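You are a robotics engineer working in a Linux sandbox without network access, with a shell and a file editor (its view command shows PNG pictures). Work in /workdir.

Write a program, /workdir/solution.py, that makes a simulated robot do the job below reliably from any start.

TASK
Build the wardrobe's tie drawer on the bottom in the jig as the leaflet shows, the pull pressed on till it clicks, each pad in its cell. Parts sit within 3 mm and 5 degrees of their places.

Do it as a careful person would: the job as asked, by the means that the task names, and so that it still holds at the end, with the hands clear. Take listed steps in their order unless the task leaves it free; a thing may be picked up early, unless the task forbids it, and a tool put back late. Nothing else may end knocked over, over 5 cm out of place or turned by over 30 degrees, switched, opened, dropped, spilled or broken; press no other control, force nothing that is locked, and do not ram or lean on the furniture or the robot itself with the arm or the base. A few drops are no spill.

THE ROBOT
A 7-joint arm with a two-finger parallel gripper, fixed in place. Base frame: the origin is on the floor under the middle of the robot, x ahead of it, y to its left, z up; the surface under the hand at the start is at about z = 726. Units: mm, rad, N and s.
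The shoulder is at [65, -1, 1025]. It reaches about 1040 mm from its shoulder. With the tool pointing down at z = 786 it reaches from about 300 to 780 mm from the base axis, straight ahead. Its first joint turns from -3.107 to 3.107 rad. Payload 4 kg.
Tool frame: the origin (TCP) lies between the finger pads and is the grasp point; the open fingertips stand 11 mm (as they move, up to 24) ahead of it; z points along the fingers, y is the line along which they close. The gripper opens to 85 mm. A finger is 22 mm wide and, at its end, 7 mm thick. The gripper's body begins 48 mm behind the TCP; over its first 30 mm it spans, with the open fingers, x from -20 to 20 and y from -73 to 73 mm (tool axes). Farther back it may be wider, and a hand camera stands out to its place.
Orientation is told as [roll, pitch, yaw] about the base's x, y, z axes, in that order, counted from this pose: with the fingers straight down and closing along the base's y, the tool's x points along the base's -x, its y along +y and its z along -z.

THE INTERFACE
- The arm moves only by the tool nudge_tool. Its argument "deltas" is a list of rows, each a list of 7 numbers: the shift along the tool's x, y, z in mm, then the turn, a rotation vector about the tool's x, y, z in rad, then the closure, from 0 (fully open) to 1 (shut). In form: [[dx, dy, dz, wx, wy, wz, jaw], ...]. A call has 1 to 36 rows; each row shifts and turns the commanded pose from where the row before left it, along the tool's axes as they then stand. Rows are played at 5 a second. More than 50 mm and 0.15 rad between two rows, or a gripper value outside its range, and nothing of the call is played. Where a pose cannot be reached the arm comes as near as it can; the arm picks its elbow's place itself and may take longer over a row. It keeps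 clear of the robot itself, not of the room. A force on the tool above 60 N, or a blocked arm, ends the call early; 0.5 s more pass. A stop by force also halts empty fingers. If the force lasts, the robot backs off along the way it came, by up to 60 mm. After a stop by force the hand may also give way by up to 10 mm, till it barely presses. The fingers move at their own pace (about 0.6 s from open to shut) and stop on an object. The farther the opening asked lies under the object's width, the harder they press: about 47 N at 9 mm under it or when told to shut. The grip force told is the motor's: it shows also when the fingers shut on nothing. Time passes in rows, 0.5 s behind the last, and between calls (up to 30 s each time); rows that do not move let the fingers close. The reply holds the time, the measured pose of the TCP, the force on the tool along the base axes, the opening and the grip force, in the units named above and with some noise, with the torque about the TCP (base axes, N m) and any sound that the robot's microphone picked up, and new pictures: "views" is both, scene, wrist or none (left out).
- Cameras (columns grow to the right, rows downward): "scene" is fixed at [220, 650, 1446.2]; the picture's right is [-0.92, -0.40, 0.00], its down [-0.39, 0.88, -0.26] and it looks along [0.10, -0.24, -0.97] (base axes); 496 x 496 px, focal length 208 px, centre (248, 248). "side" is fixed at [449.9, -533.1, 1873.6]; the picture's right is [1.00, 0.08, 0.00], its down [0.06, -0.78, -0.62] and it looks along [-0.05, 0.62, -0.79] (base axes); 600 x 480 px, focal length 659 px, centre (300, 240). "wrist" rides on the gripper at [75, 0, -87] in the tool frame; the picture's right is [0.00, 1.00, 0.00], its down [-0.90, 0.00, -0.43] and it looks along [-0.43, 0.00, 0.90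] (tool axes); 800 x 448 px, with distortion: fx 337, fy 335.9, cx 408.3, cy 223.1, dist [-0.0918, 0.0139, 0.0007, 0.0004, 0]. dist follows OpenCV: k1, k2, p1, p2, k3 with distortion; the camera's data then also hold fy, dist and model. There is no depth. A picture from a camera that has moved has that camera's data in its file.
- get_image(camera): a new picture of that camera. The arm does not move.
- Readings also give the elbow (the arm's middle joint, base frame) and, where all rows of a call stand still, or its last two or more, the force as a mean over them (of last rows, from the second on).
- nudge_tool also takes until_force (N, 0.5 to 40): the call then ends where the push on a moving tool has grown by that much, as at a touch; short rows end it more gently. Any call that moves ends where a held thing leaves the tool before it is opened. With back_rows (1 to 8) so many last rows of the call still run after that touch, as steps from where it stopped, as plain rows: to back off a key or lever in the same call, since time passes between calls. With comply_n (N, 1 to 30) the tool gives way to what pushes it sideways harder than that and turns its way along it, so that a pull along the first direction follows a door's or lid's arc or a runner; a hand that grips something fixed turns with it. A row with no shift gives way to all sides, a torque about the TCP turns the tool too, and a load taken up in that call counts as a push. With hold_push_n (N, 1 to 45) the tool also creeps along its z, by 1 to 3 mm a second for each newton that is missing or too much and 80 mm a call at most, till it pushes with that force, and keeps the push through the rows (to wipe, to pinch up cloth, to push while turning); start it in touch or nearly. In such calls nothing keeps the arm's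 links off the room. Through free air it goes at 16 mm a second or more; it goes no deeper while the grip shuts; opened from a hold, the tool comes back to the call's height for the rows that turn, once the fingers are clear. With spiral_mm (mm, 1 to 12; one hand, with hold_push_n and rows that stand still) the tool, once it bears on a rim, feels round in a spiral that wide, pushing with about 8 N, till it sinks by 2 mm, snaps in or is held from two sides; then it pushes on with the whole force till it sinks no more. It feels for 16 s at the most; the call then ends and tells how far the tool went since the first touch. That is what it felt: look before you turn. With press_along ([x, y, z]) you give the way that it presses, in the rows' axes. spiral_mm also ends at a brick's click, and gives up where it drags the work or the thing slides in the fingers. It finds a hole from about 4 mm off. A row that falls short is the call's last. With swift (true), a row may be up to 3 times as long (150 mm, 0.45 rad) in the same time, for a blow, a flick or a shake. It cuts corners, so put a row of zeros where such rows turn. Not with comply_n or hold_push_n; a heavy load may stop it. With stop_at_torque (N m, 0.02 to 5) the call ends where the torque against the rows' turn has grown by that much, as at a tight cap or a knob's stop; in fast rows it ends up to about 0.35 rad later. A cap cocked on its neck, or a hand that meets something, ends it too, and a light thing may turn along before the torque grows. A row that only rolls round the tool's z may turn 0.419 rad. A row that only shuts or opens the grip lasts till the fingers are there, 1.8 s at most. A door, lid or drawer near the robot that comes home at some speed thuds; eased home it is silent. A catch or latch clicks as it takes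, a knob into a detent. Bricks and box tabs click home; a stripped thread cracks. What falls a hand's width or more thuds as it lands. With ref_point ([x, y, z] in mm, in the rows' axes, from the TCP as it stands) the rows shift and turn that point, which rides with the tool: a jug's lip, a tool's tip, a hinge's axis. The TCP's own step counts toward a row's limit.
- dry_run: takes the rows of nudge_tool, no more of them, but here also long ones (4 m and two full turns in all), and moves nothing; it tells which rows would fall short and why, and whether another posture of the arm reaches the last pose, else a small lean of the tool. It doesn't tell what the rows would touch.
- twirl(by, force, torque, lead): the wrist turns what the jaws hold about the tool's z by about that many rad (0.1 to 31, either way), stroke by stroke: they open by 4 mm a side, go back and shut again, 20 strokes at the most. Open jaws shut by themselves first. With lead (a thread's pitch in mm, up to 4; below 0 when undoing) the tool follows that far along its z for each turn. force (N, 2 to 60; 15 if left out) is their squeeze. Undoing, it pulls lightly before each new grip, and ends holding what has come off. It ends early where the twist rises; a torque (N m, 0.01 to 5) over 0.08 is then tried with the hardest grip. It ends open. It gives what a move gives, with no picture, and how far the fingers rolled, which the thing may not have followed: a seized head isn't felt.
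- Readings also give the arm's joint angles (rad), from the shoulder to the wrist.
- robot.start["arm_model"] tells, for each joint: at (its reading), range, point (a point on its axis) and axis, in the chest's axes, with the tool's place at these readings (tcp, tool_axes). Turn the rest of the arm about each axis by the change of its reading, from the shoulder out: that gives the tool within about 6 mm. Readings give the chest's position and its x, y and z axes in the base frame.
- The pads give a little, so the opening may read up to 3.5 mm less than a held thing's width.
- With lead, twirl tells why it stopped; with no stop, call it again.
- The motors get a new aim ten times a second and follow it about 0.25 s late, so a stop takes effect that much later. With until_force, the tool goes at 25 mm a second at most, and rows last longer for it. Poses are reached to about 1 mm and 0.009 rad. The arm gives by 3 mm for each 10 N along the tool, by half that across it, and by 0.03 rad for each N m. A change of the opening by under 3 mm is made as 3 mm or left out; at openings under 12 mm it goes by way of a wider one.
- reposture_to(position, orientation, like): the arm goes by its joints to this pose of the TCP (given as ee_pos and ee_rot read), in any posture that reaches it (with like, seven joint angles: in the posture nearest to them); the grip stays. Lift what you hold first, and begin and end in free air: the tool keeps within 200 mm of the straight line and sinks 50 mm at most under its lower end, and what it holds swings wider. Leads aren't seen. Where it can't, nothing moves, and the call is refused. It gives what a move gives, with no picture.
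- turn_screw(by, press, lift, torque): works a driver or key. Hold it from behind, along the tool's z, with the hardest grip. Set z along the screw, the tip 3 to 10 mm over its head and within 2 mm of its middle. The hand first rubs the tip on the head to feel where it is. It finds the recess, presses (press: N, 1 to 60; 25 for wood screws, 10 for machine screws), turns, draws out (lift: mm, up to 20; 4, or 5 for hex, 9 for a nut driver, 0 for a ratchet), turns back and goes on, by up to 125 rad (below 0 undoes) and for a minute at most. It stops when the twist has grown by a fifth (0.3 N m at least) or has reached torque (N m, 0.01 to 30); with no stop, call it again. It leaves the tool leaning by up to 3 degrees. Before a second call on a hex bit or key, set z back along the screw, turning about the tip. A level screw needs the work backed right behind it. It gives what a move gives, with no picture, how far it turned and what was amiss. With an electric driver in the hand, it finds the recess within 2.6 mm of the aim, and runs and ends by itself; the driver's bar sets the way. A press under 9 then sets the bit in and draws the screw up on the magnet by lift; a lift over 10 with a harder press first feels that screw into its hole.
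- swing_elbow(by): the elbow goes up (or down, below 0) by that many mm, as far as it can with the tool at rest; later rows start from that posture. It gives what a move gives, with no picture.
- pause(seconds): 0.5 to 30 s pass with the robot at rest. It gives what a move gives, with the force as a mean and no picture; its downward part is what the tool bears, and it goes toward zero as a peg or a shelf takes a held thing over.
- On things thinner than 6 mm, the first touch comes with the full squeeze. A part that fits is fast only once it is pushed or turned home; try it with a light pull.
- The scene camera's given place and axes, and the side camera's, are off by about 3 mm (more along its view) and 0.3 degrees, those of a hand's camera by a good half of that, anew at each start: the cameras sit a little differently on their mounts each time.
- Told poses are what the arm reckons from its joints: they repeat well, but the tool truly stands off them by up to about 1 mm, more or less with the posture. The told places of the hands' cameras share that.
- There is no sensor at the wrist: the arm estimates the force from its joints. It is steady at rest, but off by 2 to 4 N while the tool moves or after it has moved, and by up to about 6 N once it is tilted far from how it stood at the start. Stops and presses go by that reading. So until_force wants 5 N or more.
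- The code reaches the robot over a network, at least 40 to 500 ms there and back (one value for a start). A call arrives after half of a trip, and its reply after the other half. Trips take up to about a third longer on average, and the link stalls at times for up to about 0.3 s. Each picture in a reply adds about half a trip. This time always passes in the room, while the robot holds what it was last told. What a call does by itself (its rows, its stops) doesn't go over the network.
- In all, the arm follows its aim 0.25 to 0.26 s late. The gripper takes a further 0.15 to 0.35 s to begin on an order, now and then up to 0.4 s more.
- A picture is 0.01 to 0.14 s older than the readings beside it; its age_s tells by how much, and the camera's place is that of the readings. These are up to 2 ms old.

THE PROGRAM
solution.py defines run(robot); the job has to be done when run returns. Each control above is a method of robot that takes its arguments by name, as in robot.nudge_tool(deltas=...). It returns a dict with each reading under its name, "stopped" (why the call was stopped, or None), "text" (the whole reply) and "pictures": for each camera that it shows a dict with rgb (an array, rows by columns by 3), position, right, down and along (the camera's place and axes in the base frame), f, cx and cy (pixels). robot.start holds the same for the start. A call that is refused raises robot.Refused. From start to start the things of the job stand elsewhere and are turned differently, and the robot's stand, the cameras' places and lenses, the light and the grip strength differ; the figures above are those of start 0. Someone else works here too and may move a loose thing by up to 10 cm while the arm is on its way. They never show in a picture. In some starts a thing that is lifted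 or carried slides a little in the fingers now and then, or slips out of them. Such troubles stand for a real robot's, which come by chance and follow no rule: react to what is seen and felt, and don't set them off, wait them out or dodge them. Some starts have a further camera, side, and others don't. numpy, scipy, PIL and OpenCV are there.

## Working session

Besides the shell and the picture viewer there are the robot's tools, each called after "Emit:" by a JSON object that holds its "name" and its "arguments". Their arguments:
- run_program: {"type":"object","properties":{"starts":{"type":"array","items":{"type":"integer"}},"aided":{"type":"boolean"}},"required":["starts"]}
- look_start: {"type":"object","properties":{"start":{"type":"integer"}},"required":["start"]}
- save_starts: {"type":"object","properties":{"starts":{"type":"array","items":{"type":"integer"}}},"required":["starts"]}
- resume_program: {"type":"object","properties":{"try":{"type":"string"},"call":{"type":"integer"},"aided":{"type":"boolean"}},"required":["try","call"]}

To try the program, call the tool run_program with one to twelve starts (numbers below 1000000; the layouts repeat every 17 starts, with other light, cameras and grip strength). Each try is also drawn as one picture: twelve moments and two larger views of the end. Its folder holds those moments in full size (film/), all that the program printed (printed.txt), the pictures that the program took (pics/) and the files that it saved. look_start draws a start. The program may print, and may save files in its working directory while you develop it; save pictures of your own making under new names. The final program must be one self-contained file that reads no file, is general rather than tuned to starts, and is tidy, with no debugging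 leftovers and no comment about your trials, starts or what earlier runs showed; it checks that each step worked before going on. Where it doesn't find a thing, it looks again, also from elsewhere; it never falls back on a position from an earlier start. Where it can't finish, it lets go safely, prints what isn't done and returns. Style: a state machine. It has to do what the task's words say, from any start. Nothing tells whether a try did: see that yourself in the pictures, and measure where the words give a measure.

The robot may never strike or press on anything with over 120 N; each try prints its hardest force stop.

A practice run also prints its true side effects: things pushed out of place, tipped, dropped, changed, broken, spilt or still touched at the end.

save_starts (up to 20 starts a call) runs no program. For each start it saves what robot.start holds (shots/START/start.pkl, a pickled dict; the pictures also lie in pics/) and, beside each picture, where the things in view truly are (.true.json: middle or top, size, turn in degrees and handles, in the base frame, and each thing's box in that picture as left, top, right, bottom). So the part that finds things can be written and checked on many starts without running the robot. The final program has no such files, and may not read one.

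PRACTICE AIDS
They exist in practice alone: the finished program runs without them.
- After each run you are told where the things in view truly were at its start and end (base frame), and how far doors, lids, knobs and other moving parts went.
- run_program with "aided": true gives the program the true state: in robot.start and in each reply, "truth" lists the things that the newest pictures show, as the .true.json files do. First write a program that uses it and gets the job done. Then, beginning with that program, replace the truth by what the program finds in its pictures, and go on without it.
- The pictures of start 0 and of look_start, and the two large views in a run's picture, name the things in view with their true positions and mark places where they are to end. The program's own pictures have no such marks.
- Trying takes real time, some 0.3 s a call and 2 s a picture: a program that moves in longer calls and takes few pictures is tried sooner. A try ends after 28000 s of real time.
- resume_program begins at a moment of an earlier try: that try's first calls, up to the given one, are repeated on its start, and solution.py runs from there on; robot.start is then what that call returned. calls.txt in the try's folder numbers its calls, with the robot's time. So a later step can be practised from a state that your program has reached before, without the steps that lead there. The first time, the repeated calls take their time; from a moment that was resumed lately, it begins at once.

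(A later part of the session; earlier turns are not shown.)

```bash
cd /workdir; sed -n 420,625p src/e_job.py; cat src/z_dev.py; cat mk.sh tmp/ed.py
```

```text
                easy = arm.easy_yaw(point)
                self.touch_top(point, easy + wrap(self.target.yaw + np.pi / 2 - easy, np.pi))
                arm.press(force)
                proud.append(arm.tool.p[2] - fingertip(0) - point[2])
                arm.go(raised(arm.aim, 20), stride=15)
            NOTE('PROUD', np.round(proud, 2))
            self.felt = np.abs(proud).max() < 1.6
            if self.felt:
                return self.inspect
        part.pose = raised(self.target, np.mean(proud))
        raise Trouble("it does not sit at its height")

    def press_pull(self):
        """Presses the pull till it clicks: in the grip, then harder with the fingertips on its top."""
        arm, part = self.arm, self.part
        arm.lower((self.target @ self.held.inverse).p[2], 8, stride=3)
        arm.press(24)
        NOTE('SEATED', fmt(self.target.inverse @ arm.tool @ self.held), arm.clicked)
        self.let_go(part.gap)
        if not arm.clicked:
            self.touch_top(self.target((0, part.CHANNEL, 0)), yaw_and_lean(arm.aim.R)[0])
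            for force in (30, 42, 52, 58):
                if not arm.clicked:
                    arm.press(force)
            part.pose = at_height(self.target, arm.tool.p[2] - fingertip(0))
            arm.go(raised(arm.aim, 30), stride=15)
        if not arm.clicked:
            raise Trouble("it does not click")
        self.felt = True
        return self.inspect

    def lay_pad(self):
        """Lowers the pad into its cell as far as the fingers clear the walls, and lets it go."""
        arm, part = self.arm, self.part
        _, self.target, fall = self.landing(self.held)
        if self.target is None:
            raise Trouble("it cannot be put home from this grip")
        tool = self.target @ self.held.inverse
        self.carry(raised(tool, 72))
        arm.settle(raised(tool, 72), self.held(part.middle))
        arm.lower(tool.p[2] + fall, 7, stride=5)
        NOTE('fall', round(fall, 1), fmt(self.target.inverse @ arm.tool @ self.held))
        if arm.tool.p[2] > tool.p[2] + fall + 3 or not self.holding():
            self.suspects = [self.target.p]
            raise Trouble("it does not enter its cell")
        self.let_go(part.size[1] + 5)
        return self.inspect

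    def inspect(self):
        """Looks whether the part sits in its place, and notes how."""
        part = self.part
        view = self.look_at(part.home.p, 185) if isinstance(part, Pad) else self.overview()
        part.home = min(part.alike(part.home), key=lambda home: abs(wrap(home.yaw - self.target.yaw)))
        for wall in self.built[:4] * (len(self.built) < 6):
            wall.pose = wall.in_place(view) or wall.home
        part.pose = part.in_place(view) or (part.home if self.felt else None)
        if part.pose is None and isinstance(part, Panel):
            return self.push_home
        if part.pose is None:
            self.suspects = [part.home.p]
            raise Trouble("it is not seen in its place")
        NOTE('SITS', (part.pose.p - part.home.p).round(2), round(wrap(part.pose.yaw - part.home.yaw) / DEG, 1))
        off = part.home.inverse @ part.pose
        if isinstance(part, Pad) and (np.linalg.norm(off.p[:2]) > NUDGE or abs(off.yaw) > 3 * DEG) and self.nudges < 4:
            return self.nudge_pad
        self.built.append(self.todo.pop(0))
        return self.next_part

    def nudge_pad(self):
        """Draws the pad to the middle of its cell with the fingertips on its top."""
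        arm, part = self.arm, self.part
        self.nudges += 1
        shift = (part.home.p - part.pose.p) * [1, 1, 0]
        easy = arm.easy_yaw(part.pose.p)
        self.drag(part.pose.p - 6 * unit(shift), 1.1 * shift, easy + wrap(-easy, np.pi), wrap(part.home.yaw - part.pose.yaw))
        return self.inspect

    # ------------------------------------------------------------ states: setting things right

    def recover(self):
        """Decides how to go on after a trouble."""
        arm, part = self.arm, self.part
        arm.move(rest=1)
        fell_back = False
        if self.held is not None and self.holding():
            if self.troubles < PATIENCE + 2:
                return self.put_back if self.upright else self.set_down
        elif self.held is not None:
            NOTE('DROP', fmt(arm.tool @ self.held))
            place = (arm.tool @ self.held).p
            fell_back = not self.suspects and part.pose.tilt < DEG and np.linalg.norm((part.pose.p - place)[:2]) < 40
            self.suspects = [place]
        self.let_go(max(arm.gap, arm.opening + 6))
        if self.suspects and not fell_back:
            return self.find_fallen
        return self.approach if part.pose else self.search

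    def put_back(self):
        """Stands the held part where it came from, to grip it afresh."""
        arm, part = self.arm, self.part
        arm.go(self.passing(arm.aim, self.held), stride=6)
        stores = [part.store, part.store @ Frame(R=spin(np.pi))]
        part.pose = min(stores, key=lambda store: arm.strain(store @ self.held.inverse))
        tool = part.pose @ self.held.inverse
        arm.go(*self.route(raised(tool, 40)))
        for radius in (2, 3.5, 0):
            arm.lower(tool.p[2] - 8, 8, stride=5)
            arm.press(12)
            if not radius or arm.tool.p[2] < tool.p[2] + 4 or not isinstance(part, Panel):
                break
            arm.wiggle(radius, 2)
        self.let_go(part.gap)
        if self.suspects:
            return self.find_fallen
        self.suspects = [part.pose.p]
        return self.approach

    def level_pad(self):
        """Feels the top of a pad that fell into a cell. If it is wedged there it is rolled flat."""
        arm, part, pose = self.arm, self.part, self.part.pose
        top = np.array([*pose(part.middle)[:2], part.home.p[2]])
        easy = arm.easy_yaw(top)
        yaw = easy + wrap(-easy, np.pi)
        self.touch_top(top, yaw, 36)
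        proud = arm.tool.p[2] - fingertip(0) - top[2]
        NOTE('LEVEL', round(proud, 1), fmt(pose))
        arm.go(raised(arm.aim, 30), stride=8)
        if abs(proud) < 4:
            return self.inspect
        if proud > 0 and (pose.tilt > 75 * DEG or self.troubles > PATIENCE / 2):
            return self.salvage
        self.suspects, self.troubles = [top], self.troubles + 1
        if proud > 0:
            facing = heading(np.arctan2(pose.R[1, 2], pose.R[0, 2]))
            way = facing * np.copysign(1, facing @ (part.home.p - top) - 8 * np.cos(pose.tilt))
            self.drag(top + proud * UP - 7 * way, 25 * way, yaw)
        return self.find_fallen

    def salvage(self):
        """Takes a fallen part as it lies."""
        arm, part = self.arm, self.part
        self.suspects = [part.pose.p]
        cost, take = self.taking()
        if cost > 15 + 15 * self.nudges:
            return self.draw_clear
        NOTE('SALVAGE', round(cost, 1), take.width, round(take.gap), fmt(part.pose), fmt(take.tool), take.held.p.round())
        self.width, self.upright, self.misses = take.width, take.upright, [*self.misses, take.tool]
        arm.go(*self.route(take.tool.moved([0, 0, -60, 0, 0, 0])), gap=take.gap)
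        thin = take.depth < 11 and not take.upright and not isinstance(part, Pad)       # then it feels for the ground
        if not arm.move(take.tool.moved([0, 0, 7 * thin, 0, 0, 0]), stride=6, until_force=7):
            advance = fingertip(take.width) - fingertip(take.gap)
            arm.move(*(arm.aim.moved([0, 0, -back, 0, 0, 0]) for back in (advance + 6, advance + 0.3)))
        arm.grip(0)
        if arm.opening < (25 if isinstance(part, Pad) else take.width - 4):
            arm.grip(take.gap)
            raise Trouble("the fingers did not get it")
        self.held = Frame(arm.tool.inverse(take.tool.p) * [1, 0, 1]) @ take.held
        arm.move(raised(arm.aim, 36), stride=4)
        if isinstance(part, Pad):
            self.width = max(arm.opening, 25)
        self.carry(self.passing(arm.aim, self.held), stride=12)
        self.suspects, self.misses, self.nudges = [], [], 0
        return self.put_back if take.upright else self.set_down

    def draw_clear(self):
        """Draws a fallen part away from what is in the fingers' way."""
        part, pose, ways = self.part, self.part.pose, []
        body = np.array(list(product(np.linspace(-0.5, 0.5, 41), (-0.5, 0, 0.5), (0, -0.5, -1)))) * part.size
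        for shift in (22 * heading(pose.yaw + k * np.pi / 4) for k in range(8)):
            part.pose = Frame(pose.p + shift, pose.R)
            points = np.vstack([pose(body) + share * shift for share in (0.5, 1)])
            blocked = max(0, (self.room.heights(points, 0) - points[:, 2]).max() - 3)
            ways.append((min(self.taking()[0], 200) + 5 * blocked, shift))
        part.pose, shift = pose, min(ways, key=lambda way: way[0])[1]
        NOTE('CLEAR', [round(float(way[0])) for way in ways], shift.round())
        self.nudges, self.troubles = self.nudges + 1, self.troubles + 1
        easy = self.arm.easy_yaw(pose.p)
        self.drag(pose(part.middle) + UP * part.extent(UP), shift, easy + wrap(pose.yaw + np.pi / 2 - easy, np.pi))
        return self.find_fallen

    def set_down(self):
        """Lays the part down where it can be taken in a better way."""
        arm, part = self.arm, self.part
        tool = self.laying(self.held, self.width + 16)[1]
        if tool is None:
            raise Trouble("it cannot be laid down from this grip")
        self.carry(raised(tool, 25))
        arm.lower(tool.p[2] - 8, 7, stride=5)
        self.suspects, part.pose = [(tool @ self.held)(part.middle)], None
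        self.let_go(self.width + 16)
        self.troubles += 1
        return self.find_fallen

    def finish(self):
        """Takes the hand clear of the work and looks whether the light walls and dividers still stand."""
        view = self.overview()
        self.todo += [part for part in self.built if isinstance(part, Panel) and not (part.dark or part.in_place(view))]
        return None


def run(robot):
    Job(robot).run()


import pickle, os, traceback
VIEWS, NOTES = [], []
RNG = np.random.default_rng(int.from_bytes(os.urandom(4), 'little'))
DEV = dict(dict(rough=0, drop={}, stop=(), resume=None, padoff=0, until=None, after=False, late=False), **DEV)
ROUGH = RNG.random() < DEV['rough']
FIRST = {}
def PECK(job):
    p = np.array(PECKS[job.pecks % len(PECKS)], float)
    if ROUGH and job.part.name not in FIRST:
        FIRST[job.part.name] = 1
        k = RNG.integers(3); a = RNG.uniform(.7, 2.0) * RNG.choice([-1, 1])
        p = np.array([[a, 0, 0], [0, a, a], [0, a, 0] if RNG.random() < .5 else [0, 0, a]][k])
    NOTE('PECK', job.pecks, p.round(2))
    return p
def fmt(f):
    return '(%.2f %.2f %.2f | %.2f %.2f %.2f)' % (*f.p, *(Rotation.from_matrix(f.R).as_rotvec() / DEG))
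def LOG(what, arm, extra):
    r = arm.reply
    if what == 'view':
        VIEWS.append(dict(pic={k: v for k, v in r['pictures']['wrist'].items() if k != 'rgb'}, opening=r['opening'], work=(arm.work.p, arm.work.R), eye=(arm.eye.p, arm.eye.R), tool=(arm.tool.p, arm.tool.R), clock=r['clock'], truth=r.get('truth'),
                          others=JOB[0].todo and [(p.name, p.pose.p, p.pose.R) for p in JOB[0].others()], start=START))
        NOTE('  view', len(VIEWS) - 1)
    else:
        t = arm.tool; y, l = yaw_and_lean(t.R)
        NOTE('  t=%.1f' % r['clock'], t.p.round(1), 'yaw %.1f' % (y / DEG), (l / DEG).round(1), 'off', (t.p - arm.aim.p).round(1), 'F', (arm.work.R.T @ r['wrist_force']).round(0), 'M', (arm.work.R.T @ r['torque']).round(2), 'op', r['opening'], r['grasp_force'], 'J', np.round(r['joint angles'][:3], 1), extra or '', (r['stopped'] or '')[:60],
             *[k + ':' + str(r[k]) for k in r if k not in ('clock', 'ee_pos', 'ee_rot', 'wrist_force', 'torque', 'opening', 'grasp_force', 'joint angles', 'elbow', 'chest position', 'chest axes', 'stopped', 'text', 'pictures', 'truth', 'mean force', "joints allow a turn about the tool's z of")])
def NOTE(*a):
    NOTES.append(' '.join(map(str, a)))
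class Stop(Exception): pass
class Proxy:
    """Practice only: lets go of the part in mid-carry, to see what the recovery makes of it."""
    def __init__(s, robot):
        s.robot, s.start, s.Refused, s.reposture_to, s.done, s.calls = robot, robot.start, robot.Refused, robot.reposture_to, set(), 0
        s.one = RNG.choice(DEV['drop']['one']) if 'one' in DEV['drop'] else None
    def nudge_tool(s, deltas, **k):
        job = JOB[0]; state = [n for n in NOTES[-40:] if n.startswith('##')][-1:] 
        s.calls += 1
        if s.calls > 4000: raise Stop('calls')
        if job.todo and job.held is not None and state and state[0].split()[1] in ('check_grip', 'lay_pad') and job.part.name not in s.done:
            s.done.add(job.part.name)
            if s.one == len(job.built) or RNG.random() < DEV['drop'].get(type(job.part).__name__, 0):
                n = int(RNG.integers(1, max(2, len(deltas) - 2))); jaw = 1 - (job.width + 8) / 85
                if DEV['late'] and isinstance(job.part, Pad): n = max(1, len(deltas) - int(RNG.integers(4, 8)))
                NOTE('FORCED', job.part.name, n, len(deltas))
                deltas = [d if i < n else [*d[:6], jaw] for i, d in enumerate(deltas)][:n + 3]
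                s.robot.nudge_tool(deltas=deltas, views='none')
                r = dict(s.robot.nudge_tool(deltas=[[0] * 6 + [1.0]] * 2, views='none')); r['stopped'] = 'forced: the held thing left the tool'
                return r
        return s.robot.nudge_tool(deltas=deltas, **k)
JOB, START = [], {}
_find_fallen, _landing, _next_part = Job.find_fallen, Job.landing, Job.next_part
def find_fallen(self):
    nxt = _find_fallen(self)
    if type(self.part).__name__ in DEV['stop'] and nxt != self.approach: raise Stop('fallen')
    return nxt
def landing(self, held):
    c, home, fall = _landing(self, held)
    if home and DEV['padoff'] and isinstance(self.part, Pad):
        home = Frame(home.p + [0, FIRST.setdefault('off' + self.part.name, RNG.choice([-1, 1]) * DEV['padoff']), 0], home.R)
    return c, home, fall
def next_part(self):
    if DEV['until'] and len(self.built) >= DEV['until']: raise Stop('until')
    if DEV['after'] and any(n.startswith('FORCED') for n in NOTES): raise Stop('after')
    return _next_part(self)
Job.find_fallen, Job.landing, Job.next_part = find_fallen, landing, next_part
def run(robot):
    np.set_printoptions(suppress=True, linewidth=200)
    NOTE('ROUGH', ROUGH)
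    try:
        proxy = Proxy(robot); R = DEV['resume']
        if R:
            NOTE(list(robot.start))
            proxy.start = {**R['start'], **robot.start, 'pictures': {'wrist': dict(right=[1, 0, 0], down=[0, 1, 0], along=[0, 0, 1])}}
        START.update({k: proxy.start[k] for k in ('arm_model', 'chest position', 'chest axes')})
        job = Job(proxy); JOB.append(job)
        if R:
            job.arm.work_in(Frame(*R['work'])); job.arm.eye = Frame(*R['eye'])
            job.built, job.todo = job.todo[:R['n']], job.todo[R['n']:]
            for p in job.built: p.pose = p.home
            job.find_jig = job.next_part
            if R.get('fallen'):
                job.next_part(); job.suspects = [np.array([*R['fallen'], 0])]; job.find_jig = job.find_fallen; job.arm.gap = 85
                job.part.bearing = job.part.pose.R[:, 0] if job.part.pose else job.part.bearing
        job.run()
    except Stop as e:
        NOTE('STOP', e); print('stop', e)
    except Exception:
        NOTE(traceback.format_exc()); print(traceback.format_exc()[-600:])
    finally:
        pickle.dump(VIEWS, open('views.pkl', 'wb'))
        open('notes.txt', 'w').write('\n'.join(NOTES) + '\n')
#!/bin/bash
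cd /workdir; (cat src/{a_base,b_vision,c_jig,c_parts,d_arm,e_job}.py; echo; echo "DEV = dict($1)"; cat src/z_dev.py) > solution.py; python -c "import ast;ast.parse(open('solution.py').read())"
def sub(f,a,b,n=1):
    f='/workdir/src/'+f+'.py'; s=open(f).read(); assert s.count(a)>=1,(f,a); assert n!=1 or s.count(a)==1,(f,a,s.count(a)); open(f,'w').write(s.replace(a,b))
def cut(f,a,b,new):
    f='/workdir/src/'+f+'.py'; s=open(f).read(); i=s.index(a); j=s.index(b,i); open(f,'w').write(s[:i]+new+s[j:])
```

```bash
cd /workdir; cat src/c_jig.py src/d_arm.py; cat tmp/h1.py tmp/g17.py
```

```text
# ---------------------------------------------------------------- the jig and the bench

BOTTOM_HEIGHT = 741.0
BENCH = -21.0
FELT = (113.5, 89.5)
BOTTOM = (138.0, 102.0)


def felt_outline(eye):
    return edges(rectangle(*FELT, corner=4), COOL, 6)


def find_jig(view):
    """The drawer bottom is a felt rectangle in a wooden border; its front faces the robot."""
    step, half = 6.0, 600
    centre = Frame([*view.camera.p[:2], BOTTOM_HEIGHT])
    image, seen = view.plan(centre, half, step)
    best, jig = 0.0, None
    for yaw in np.arange(0, 180, 3) * DEG:
        x, y = patch(180, step, yaw)
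        template = np.where((x < BOTTOM[0]) & (y < BOTTOM[1]), 1.0, np.nan)
        template[(x < FELT[0]) & (y < FELT[1])] = 0
        score = correlate(warmth(image), seen, template)
        row, column = np.unravel_index(np.argmax(score), score.shape)
        if score[row, column] > best:
            best = score[row, column]
            jig = centre @ Frame.level(column * step - half, row * step - half, 0, yaw)
    if best < 0.7:
        return None
    if jig.inverse([0, 0, 0])[1] > 0:
        jig = jig.moved([0, 0, 0, 0, 0, np.pi])
    jig, shares = fit_frame([view], felt_outline, jig, [5, 5, 5, 0, 0, 3], (8, 4, 2))
    return jig if shares.min() > 0.6 else None


def calibrate(views, eye):
    """Finds the jig's place and the camera's seat on the hand together, from the felt's edges."""
    def placement(view, x):
        return (view.tool @ eye.moved(x[:6])).inverse.moved(x[6:12])

    spread = [2, 2, 3, 0.003, 0.003, 0.003, 4, 4, 4, 0.0005, 0.0005, 0.02]
    x, shares = fit_outline(views, felt_outline, placement, spread, (12, 6, 3, 2))
    return Frame.level(*x[6:9], x[11]), eye.moved(x[:6]), shares.min()


def fingertip(gap):
    """How far the fingertips stand ahead of the TCP."""
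    return np.interp(gap, (0, 12, 34, 48, 60, 85), (23.7, 24.5, 23.3, 21.5, 19, 11))


def hand_points(gap):
    """Points on the outside of the fingers, the hand and its camera, in the tool's axes."""
    half, tip = gap / 2, fingertip(gap)
    profile = [(11, half, tip), (11, half + 8, tip), (11, half + 12, tip - 20), (11, half + 14, tip - 37),
               (20, min(half + 31, 73), tip - 51), (20, 73, -60), (45, 45, -130), (45, 45, -290)]
    rings = np.vstack([np.linspace(a, b, count, endpoint=False)
                       for a, b, count in zip(profile, profile[1:], (2, 3, 2, 2, 3, 6, 6))])
    points = rings[:, None] * [(x, y, 1) for x in (-1, -0.5, 0, 0.5, 1) for y in (-1, 1)]
    return np.vstack([*points, [(x, y, z) for x, z in ((56, -94), (95, -77), (105, -99)) for y in (-22, 0, 22)]])


@dataclass
class Block:
    """Something that fills the room under a rectangle."""
    top: Frame
    half: tuple

    def covers(self, points, margin):
        return np.all(np.abs(self.top.inverse(points)[..., :2]) < np.add(self.half, margin), -1)


RACK_FLOOR, SLOT_FLOOR, COMB_TOP = -16.0, -6.0, 2.0
JIG = [Block(Frame((0, 0, -10)), (159, 123)), Block(Frame((0, 0, 0)), (151, 115))]
RACKS = [Block(Frame((-280, 0, RACK_FLOOR)), (91, 80)), Block(Frame((255, 0, RACK_FLOOR)), (77, 80))]
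COMBS = [Block(Frame((rack.top.p[0], y, COMB_TOP)), (rack.half[0], 5)) for rack in RACKS for y in (-75, 75)]
BENCH_EDGE = -200.0


def ground(points):
    """The height on which a loose part would stand there; nan in the jig and off the bench."""
    height = np.where(RACKS[0].covers(points, 0) | RACKS[1].covers(points, 0), RACK_FLOOR, BENCH)
    return np.where(JIG[0].covers(points, 0) | (points[..., 1] < BENCH_EDGE), np.nan, height)


def leaflet_height(y):
    """Leaflets lean back on their stands along the far side of the bench."""
    return BENCH + np.clip((y - 218) * 2.0, 0, 270)


class Room:
    """Tells how high things stand: the known blocks, and what a picture shows around a thing."""
    STEP, HALF = 3.0, 210.0

    def __init__(self, blocks, view=None, thing=None):
        self.blocks, self.clutter = [*JIG, *RACKS, *COMBS, *blocks], None
        self.tops, self.halves = np.array([b.top.p for b in self.blocks]), np.array([b.half for b in self.blocks])
        self.turns = np.exp([-1j * block.top.yaw for block in self.blocks])
        if view is None:
            return
        self.centre = np.array([*thing.top.p[:2], BENCH])
        image, seen = view.plan(Frame(self.centre), self.HALF, self.STEP)
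        points = grid(Frame(self.centre), self.HALF, self.STEP)
        image = cv2.blur(image, (2, 2))
        tone, light = warmth(image), image.sum(-1)
        bench = seen & (np.abs(tone - np.percentile(tone[seen], 25)) < 0.032)
        level = light / np.median(light[bench])
        bench &= (level > 0.45) & (level < 1.35) & (np.abs(2 * image[..., 1] / (image[..., ::2].sum(-1) + 1) - 1) < 0.12)
        own = thing.covers(points, 8)
        free = cv2.morphologyEx((bench | own).astype(np.uint8), cv2.MORPH_CLOSE, np.ones((2, 2)))
        patches = cv2.connectedComponents(free)[1]
        free = patches == patches[len(patches) // 2, len(patches) // 2]
        known = np.any([block.covers(points, 10) for block in self.blocks], 0)
        leaflets = leaflet_height(points[..., 1])
        shaded = np.maximum.accumulate(~free & (leaflets > BENCH + 25), 0) & ~own
        height = np.maximum(np.where(shaded, leaflets, BENCH), np.where(seen & ~free & ~known, BENCH + 35, BENCH))
        self.clutter = cv2.dilate(height.astype(np.float32), np.ones((3, 3)))

    def heights(self, points, margin):
        height = leaflet_height(points[:, 1])
        if self.clutter is not None:
            cells = np.round((points[:, :2] - self.centre[:2] + self.HALF) / self.STEP).astype(int)
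            inside = np.all((cells >= 0) & (cells < len(self.clutter)), 1)
            height[inside] = self.clutter[cells[inside, 1], cells[inside, 0]]
        local = ((points @ [1, 1j, 0])[:, None] - self.tops @ [1, 1j, 0]) * self.turns
        covered = (np.abs(local.real) < self.halves[:, 0] + margin) & (np.abs(local.imag) < self.halves[:, 1] + margin)
        return np.maximum(height, np.where(covered, self.tops[:, 2], BENCH).max(1))

    def hides(self, points, eye):
        rays = points[:, None] + np.arange(4, 90, 4)[:, None] * unit(eye - points)[:, None]
        return np.any(self.heights(rays.reshape(-1, 3), 0).reshape(rays.shape[:2]) > rays[..., 2] + 1, 1)

    def overlap(self, tool, gap, margin):
        """How far each point of the hand lies under the top of what stands there."""
        points = tool(hand_points(gap))
        return self.heights(points, margin) - points[:, 2]


class Sketch:
    """The straight edges that several views show round a place, for finding a fallen box of some size."""
    HALF, STEP, LEVEL, BINS = 240.0, 0.8, 20.0, 12

    def __init__(self, views, around, room, size):
        self.centre, self.room, self.size, self.length = np.array([*around[:2], self.LEVEL]), room, size, size[0]
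        self.views, self.eyes, self.strokes, self.nearness = views, [view.camera.p for view in views], [], []
        for view in views:
            image, seen = view.plan(Frame(self.centre), self.HALF, self.STEP)
            layers = 16 * np.sqrt(image.mean(-1)), 80 + 500 * warmth(cv2.blur(image, (3, 3)))
            found = [cv2.createLineSegmentDetector().detect(np.uint8(np.clip(layer, 0, 255)))[0] for layer in layers]
            ends = np.vstack([np.reshape(ends, (-1, 2, 2)) for ends in found if ends is not None])
            bins, nearness = self.bin(ends[:, 1] - ends[:, 0]), []
            for k in range(self.BINS):
                strokes = np.int32(ends[(bins - k + 1) % self.BINS < 3].round())
                blank = cv2.polylines(np.ones(seen.shape, np.uint8), strokes, False, 0)
                nearness.append(np.where(seen, np.clip(1.3 - cv2.distanceTransform(blank, cv2.DIST_L2, 3) / 3, 0, 1), 0.4))
            self.nearness.append(np.float32(nearness))
            ends = ends[np.linalg.norm(ends[:, 1] - ends[:, 0], axis=1) > 30 / self.STEP]
            self.strokes.append(self.centre + np.pad(ends * self.STEP - self.HALF, ((0, 0), (0, 0), (0, 1))))
        self.lines = self.triangulate()

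    def bin(self, directions):
        return np.round(np.arctan2(directions[..., 1], directions[..., 0]) * self.BINS / np.pi).astype(int) % self.BINS

    def support(self, points, directions):
        """How well the views agree on an edge through each point that is not one of a known thing."""
        total = 0.0
        for eye, nearness in zip(self.eyes, self.nearness):
            sight = (points - eye) / (points[..., 2:] - eye[2])
            cells = np.round((eye + sight * (self.LEVEL - eye[2]) - self.centre + self.HALF) / self.STEP)
            cells = np.clip(cells, 0, nearness.shape[1] - 1).astype(int)
            total += nearness[self.bin(directions - sight * directions[..., 2:]), cells[..., 1], cells[..., 0]]
        free = points[..., 2] > self.room.heights(points.reshape(-1, 3), 2.5).reshape(points.shape[:-1]) + 2.5
        return (total / len(self.eyes)) ** 2 * free

    def triangulate(self):
        """The best supported long edges in space, as (middle, direction)."""
        ends = []
        for (eye, strokes), (other, crossing) in permutations(zip(self.eyes, self.strokes), 2):
            normals, rays = unit(np.cross(*np.moveaxis(crossing - other, 1, 0))), strokes - eye
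            shares = (normals @ (other - eye))[:, None, None] / (np.einsum("nc,sec->nse", normals, rays) + 1e-9)
            met = eye + shares[..., None] * rays
            ends.append(met[np.all((met[..., 2] > BENCH) & (met[..., 2] < 110), -1)])
        ends = np.vstack(ends)
        middles, directions = ends.mean(1), unit(ends[:, 1] - ends[:, 0])
        points = middles[:, None] + np.linspace(-1, 1, 15)[:, None] * min(70, 0.4 * self.length) * directions[:, None]
        score = self.support(points, directions[:, None]).mean(1) * (np.abs(directions[:, 2]) < 0.65)
        lines = []
        while score.max(initial=0) > 0.25 and len(lines) < 50:
            k = np.argmax(score)
            lines.append((middles[k], directions[k]))
            score[np.linalg.norm(np.cross(ends - middles[k], directions[k]), axis=-1).max(1) < 2.5] = 0
        return lines

    def rectangles(self, width, rolls):
        """The best placements of such a face, x along it and z facing up, with their support."""
        marks, count, found = np.arange(-self.length, self.length, 3.0)[:, None], round(self.length / 3), []
        for (middle, along), roll, side in product(self.lines, np.radians(rolls), (-1, 1)):
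            across = rotation(along * roll) @ unit(np.cross(UP, along))
            axis = middle + side * width / 2 * across + marks * along
            flanks = np.min([np.convolve(self.support(axis + s * width * across, along), np.ones(count) / count, "valid")
                             for s in (-0.5, 0.5)], 0)
            ends = maximum_filter1d(np.mean([self.support(axis + s * width * across, across) for s in (-0.3, 0, 0.3)], 0), 2)
            score = flanks + (ends[:len(flanks)] + ends[-len(flanks):]) / 4 + 0.1 * (roll == 0)
            k = np.argmax(score)
            R = np.array([along, across, np.cross(along, across)]).T
            found.append((score[k], Frame(axis[k] + along * self.length / 2, R)))
        return sorted(found, key=lambda item: -item[0])[:30]

    def plausibility(self, top):
        """Counts for a box that its long edges show, and against it that it would lie in other things."""
        points = top(np.array(list(product(np.linspace(-0.42, 0.42, 19), (-0.5, 0, 0.5), (0, -1)))) * self.size)
        sunk = np.clip(self.room.heights(points, 0) - points[:, 2] - 3, 0, 20)
        support = self.support(points, top.R[:, 0]).mean()
        return 0.7 * support + 1.5 * min(support, 0.36) - sunk.mean() / 6

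    def guesses(self):
        """Rough placements of the box's top, with their scores; either of its long faces may be up."""
        askew, found = np.arange(10, 59, 8), []
        for k in (1, 2):
            rolls, leans = ((0, *askew, *-askew), [0]) if self.size[k] > 20 else ((-25, 0, 25), range(-32, 33, 16))
            for (score, face), lean in product(self.rectangles(self.size[k], rolls), leans):
                box = face.moved([0, 0, 0, lean * DEG, 0, 0]).moved([0, 0, -self.size[3 - k] / 2, (k - 1) * np.pi / 2, 0, 0])
                top = box @ Frame(UP * self.size[2] / 2)
                found.append((score + self.plausibility(top), top))
        return sorted(found, key=lambda item: -item[0])[:70]

    def refine(self, guess):
        """Lays the box's outline on the pictures, where nothing hides it; returns a score and its top."""
        marks = [np.linspace(-0.45, 0.45, int(np.clip(side / 4, 4, 20))) * side for side in self.size]

        def outline(eye):
            rows = silhouette(self.size, 0.3, eye, marks, ANY)
            return rows[~self.room.hides(guess(rows[:, :3]), guess(eye))]

        top, shares = fit_frame(self.views, outline, guess, (4, 3, 3, 10, 2, 2), (6, 3, 2))
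        return shares @ (0.7, 2) + self.plausibility(top), top


# ---------------------------------------------------------------- the arm

STIFFNESS = 2.5     # N for each mm that the tool is held back along its z
EASY_RADIUS = 510.0


class Trouble(Exception):
    """A step did not work out; the message says how."""


class Linkage:
    """The arm's kinematics, to tell what it reaches and to choose a plain elbow-up posture."""

    def __init__(self, start):
        model = start["arm_model"]
        self.chest = Frame(start["chest position"], np.array(start["chest axes"]).T)
        self.rest, self.limits = np.array(model["at"]), np.array(model["range"])
        self.points, self.axes = np.array(model["point"]), np.array(model["axis"], float)
        self.axes /= np.linalg.norm(self.axes, axis=1, keepdims=True)
        self.tool = Frame(model["tcp"], np.array(model["tool_axes"]).T)

    def forward(self, joints):
        link, points, axes = self.chest, [], []
        for point, axis, R in zip(self.points, self.axes,
                                  rotation(self.axes * (joints - self.rest)[:, None])):
            points.append(link(point))
            axes.append(link.R @ axis)
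            link = link @ Frame(point - R @ point, R)
        tool = link @ self.tool
        return tool, np.hstack([np.cross(axes, tool.p - points) / 300, axes]).T

    def posture(self, goal):
        """Joint angles that put the tool at goal (base frame) with some margin, or None."""
        bearing = np.arctan2(goal.p[1], goal.p[0] - self.points[0, 0])
        joints = np.array([bearing, 0.6, 0, 1.5, 0, 1.0, wrap(yaw_and_lean(goal.R)[0] - bearing - np.pi)])
        free = [0, 1, 3, 4, 5, 6]
        for _ in range(25):
            tool, slope = self.forward(joints)
            miss = np.r_[(goal.p - tool.p) / 300, Rotation.from_matrix(goal.R @ tool.R.T).as_rotvec()]
            if np.abs(miss).max() < 1e-3:
                clear = np.all(np.abs(joints - self.limits.mean(1)) < np.ptp(self.limits, axis=1) / 2 - 0.08)
                return joints if clear and joints[3] > 0.33 and joints[5] > 0.2 else None
            slope = slope[:, free]
            joints[free] += np.clip(np.linalg.solve(slope.T @ slope + 1e-4 * np.eye(6), slope.T @ miss), -0.4, 0.4)
        return None


class Arm:
    """Moves the hand to poses in the work frame, and takes pictures."""

    def __init__(self, robot):
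        self.robot, self.reply = robot, robot.start
        self.linkage = Linkage(robot.start)
        self.work = Frame()
        self.aim, self.gap = self.tool, self.opening
        self.clicked = False
        picture = robot.start["pictures"]["wrist"]
        u, _, vt = np.linalg.svd(np.array([picture[axis] for axis in ("right", "down", "along")]).T)
        self.eye = Frame(CAMERA_IN_TOOL, self.tool.R.T @ u @ vt)

    @property
    def tool(self):
        R = Rotation.from_euler("xyz", self.reply["ee_rot"]).as_matrix() @ FINGERS_DOWN
        return self.work.inverse @ Frame(self.reply["ee_pos"], R)

    @property
    def opening(self):
        return self.reply["opening"]

    @property
    def give(self):
        """How far the tool is held up from its aim (mm), and tipped about its closing line (degrees)."""
        return np.array([self.tool.p[2] - self.aim.p[2], (self.aim.inverse @ self.tool).R[2, 0] / DEG])

    @property
    def wound(self):
        """Whether the upper arm has twisted so far that the first joint may run into its end."""
        return abs(self.reply["joint angles"][2]) > 1.3

    def caught(self, free):
        """Whether the arm gives more than it did in free air; this tells of a touch finer than its force."""
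        NOTE('GIVE', (self.give - free).round(2))
        return bool(np.any(np.abs(self.give - free) > (1.5, 0.28)))

    def work_in(self, frame):
        """From now on poses are told in frame."""
        self.aim = frame.inverse @ self.aim
        self.work = self.work @ frame

    def reaches(self, *goals):
        return all(self.linkage.posture(self.work @ goal) is not None for goal in goals)

    def easy_yaw(self, p):
        """The yaw that leaves the last joint in the middle of its range at p."""
        towards = self.work.inverse(self.linkage.points[0]) - p
        return np.arctan2(towards[1], towards[0])

    def strain(self, tool):
        """How awkward a pose is for the wrist."""
        yaw, lean = yaw_and_lean(tool.R)
        return wrap(yaw - self.easy_yaw(tool.p)) ** 2 + 20 * np.linalg.norm(lean) + 100 * abs(tool.R[2, 1])

    def path(self, start, goal, stride):
        """Poses from start to goal that turn the way round that the last joint allows."""
        (yaw0, lean0), (yaw1, lean1) = yaw_and_lean(start.R), yaw_and_lean(goal.R)
        easy0, easy1 = self.easy_yaw(start.p), self.easy_yaw(goal.p)
        turn = wrap(yaw1 - easy1) + wrap(easy1 - easy0) - wrap(yaw0 - easy0)
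        if abs(wrap(turn)) < 0.3:
            turn = wrap(turn)
        count = int(0.999 + max(np.linalg.norm(goal.p - start.p) / stride,
                                (abs(turn) + np.linalg.norm(lean1 - lean0)) / 0.14))
        return [tool_frame(start.p + t * (goal.p - start.p), yaw0 + t * turn, lean0 + t * (lean1 - lean0))
                for t in np.linspace(0, 1, count + 1)]

    def detour(self, start, goal):
        """A waypoint amid the arm's range, if the straight way leads out of that range."""
        poses = self.path(start, goal, 45)
        if self.reaches(*poses[1:-1]):
            return []
        middle = poses[len(poses) // 2]
        radius = np.linalg.norm((self.work(middle.p) - self.linkage.points[0])[:2])
        return [Frame(middle.p + heading(self.easy_yaw(middle.p)) * (radius - EASY_RADIUS), middle.R)]

    def move(self, *goals, gap=None, stride=45, halt=2, rest=0, picture=False, **options):
        """Goes through the goals, halting briefly at each; tells whether nothing stopped it."""
        self.gap = self.gap if gap is None else gap
        still, rows = [[0] * 6], []
        for goal in goals:
            poses = self.path(self.aim, goal, stride)
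            steps = [before.inverse @ after for before, after in zip(poses, poses[1:])]
            leg = [[*step.p, *Rotation.from_matrix(step.R).as_rotvec()] for step in steps]
            rows += (still * halt if rows and leg else []) + leg
            self.aim = goal
        jaw = float(np.clip(1 - self.gap / 85, 0, 1))
        rows = [[*map(float, row), jaw] for row in rows + still * rest or still]
        while rows:
            call, rows = rows[:36], rows[36:]
            views = "wrist" if picture and not rows else "none"
            self.reply = self.robot.nudge_tool(deltas=call, views=views, **options)
            LOG('move', self, options)
            self.clicked |= any(sound in str(self.reply.get("heard")) for sound in ("snap", "click"))
            if self.reply["stopped"]:
                self.aim = self.tool
                return False
        return True

    def go(self, *goals, **options):
        """A move through free air, which has to arrive."""
        for _ in range(3):
            if not self.move(*goals, **options):
                raise Trouble(f"the hand was stopped on its way ({self.reply['stopped']})")
            off = self.aim.inverse @ self.tool
            if np.linalg.norm(off.p) < 3 and Rotation.from_matrix(off.R).magnitude() < DEG:
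                return
            goals, self.aim = [self.aim], self.tool
            if np.linalg.norm(self.reply["wrist_force"]) > 12:
                raise Trouble("the hand met something on its way")
        raise Trouble("the hand did not reach its place")

    def look(self, *goals, **options):
        self.go(*goals, rest=1, picture=True, **options)
        return self.view()

    def view(self):
        """The picture that came with the last move."""
        LOG('view', self, None)
        return View(self.reply["pictures"]["wrist"], self.tool, self.eye, self.opening)

    def settle(self, goal, point):
        """Brings a point that rides with the tool over its place at goal. The arm passes over
        very small steps, so it backs off and comes in again until its readings are close."""
        for attempt in range(2, 12):
            miss = (self.tool(point) - goal(point)) * [1, 1, 0]
            turn = wrap(self.tool.yaw - goal.yaw)
            shifts, turns = np.linalg.norm(miss) > 0.25 + attempt / 50, abs(turn) > (0.07 + attempt / 150) * DEG
            if not (shifts or turns):
                return
            aim = Frame(self.aim.p - shifts * miss / attempt, spin(-turn * turns / attempt) @ self.aim.R)
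            self.move(Frame(aim.p + shifts * np.array([2.5, 2.5, 0]), spin(turns * 1.6 * DEG) @ aim.R), aim)

    def wiggle(self, radius, sink):
        """Goes once round a small level circle and back to its middle, that much lower."""
        middle = raised(self.aim, -sink)
        circle = [Frame(middle.p + radius * heading(middle.yaw + angle), middle.R) for angle in np.arange(10) * np.pi / 4]
        self.move(*circle, middle, halt=0, rest=1)

    def lower(self, z, force, stride=8):
        """Goes straight down to z or to a touch; tells whether it got there."""
        goal = at_height(self.aim, z)
        if self.move(goal, stride=stride, until_force=force):
            return True
        self.aim = at_height(goal, self.tool.p[2])
        return False

    def press(self, force):
        """Pushes straight down with about that force and eases off; returns how far the tool sank."""
        start = self.tool.p[2]
        self.move(at_height(self.aim, start - force / STIFFNESS), stride=4, rest=2)
        sunk = start - self.tool.p[2]
        self.move(at_height(self.aim, start - sunk), stride=8)
        return sunk

    def grip(self, gap):
        self.move(gap=gap, rest=1)

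    def reposture(self, goal):
        target = self.work @ goal
        turn = Rotation.from_matrix(target.R @ FINGERS_DOWN).as_euler("xyz")
        self.reply = self.robot.reposture_to(position=target.p.tolist(), orientation=turn.tolist(),
                                             like=self.linkage.posture(target).tolist())
        self.aim = goal


def viewpoint(eye, yaw, tilt=0.0):
    """The tool pose with the camera at eye; at a tilt of 25 degrees it looks straight down."""
    R = tool_frame(eye, yaw, heading(yaw + np.pi / 2) * tilt).R
    return Frame(np.array(eye, float) - R @ CAMERA_IN_TOOL, R)


exec(open('tmp/g17.py').read().split("if __name__")[0])
for x in (-236,-230,-224,-218,-212):
    job=mkjob(2,2); p=job.part; job.room=Room(job.blocks()); p.trestle=(x,0,2,0); p.pose=Frame(R=rotation([np.pi/2,0,0]))
    p.pose=next(p.layings(Frame()))[0]
    c,k=job.taking(); o=job.room.overlap(k.tool,k.gap,1); i=np.argmax(o)
    print(x,round(c,1),k.upright,k.depth,round(k.gap),np.linalg.norm(yaw_and_lean(k.tool.R)[1])/DEG,o.max().round(1),k.tool(hand_points(k.gap))[i].round(), job.room.overlap(k.tool,12,1).max().round(1))
    w=[t for t in p.takes() if not t.upright and t.depth==9][0]; print('    width grip',job.room.overlap(w.tool,w.gap,0).max())
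import pickle,sys,json,glob,time
exec(open('solution.py').read()); np.set_printoptions(suppress=True)
def mkjob(s,n):
    st=pickle.load(open(f'shots/{s}/start.pkl','rb')); T=[]
    for f in glob.glob(f'shots/{s}/pics/*.true.json'):
        for t in json.load(open(f))['things']:
            if not any(t['centre']==u['centre'] for u in T): T.append(t)
    b=[t for t in T if t['name']=='long divider']; J=Frame.level(*np.mean([t['centre'][:2] for t in b],0),741,(b[0]['yaw']-90)*DEG).moved([-210,0,0,0,0,0])
    class R: start=st
    job=Job(R); job.arm.work_in(J); job.built,job.todo=job.todo[:n],job.todo[n:]
    for p in job.built: p.pose=p.home
    return job
if __name__=='__main__':
  for s in range(17):
    job=mkjob(s,9); p=job.part; out=''; t=time.time()
    for x,y,z,yaw in ((-280,0,-5,90),(-280,0,-5,0),(-280,0,-5,45),(-280,0,-5,135)):
        p.pose=p.flipped(Frame.level(x,y,z,yaw*DEG)); job.room=Room(job.blocks()); c,k=job.taking()
        if k is None: out+=' | none'; continue
        c2,tool=job.laying(k.held,k.gap); q=tool@k.held
        out+=' | %4.0f t%3.0f y%4.0f'%(c,q.tilt/DEG,yaw_and_lean(tool.R)[0]/DEG)
    print(s,out,'%.1fs'%(time.time()-t))
```

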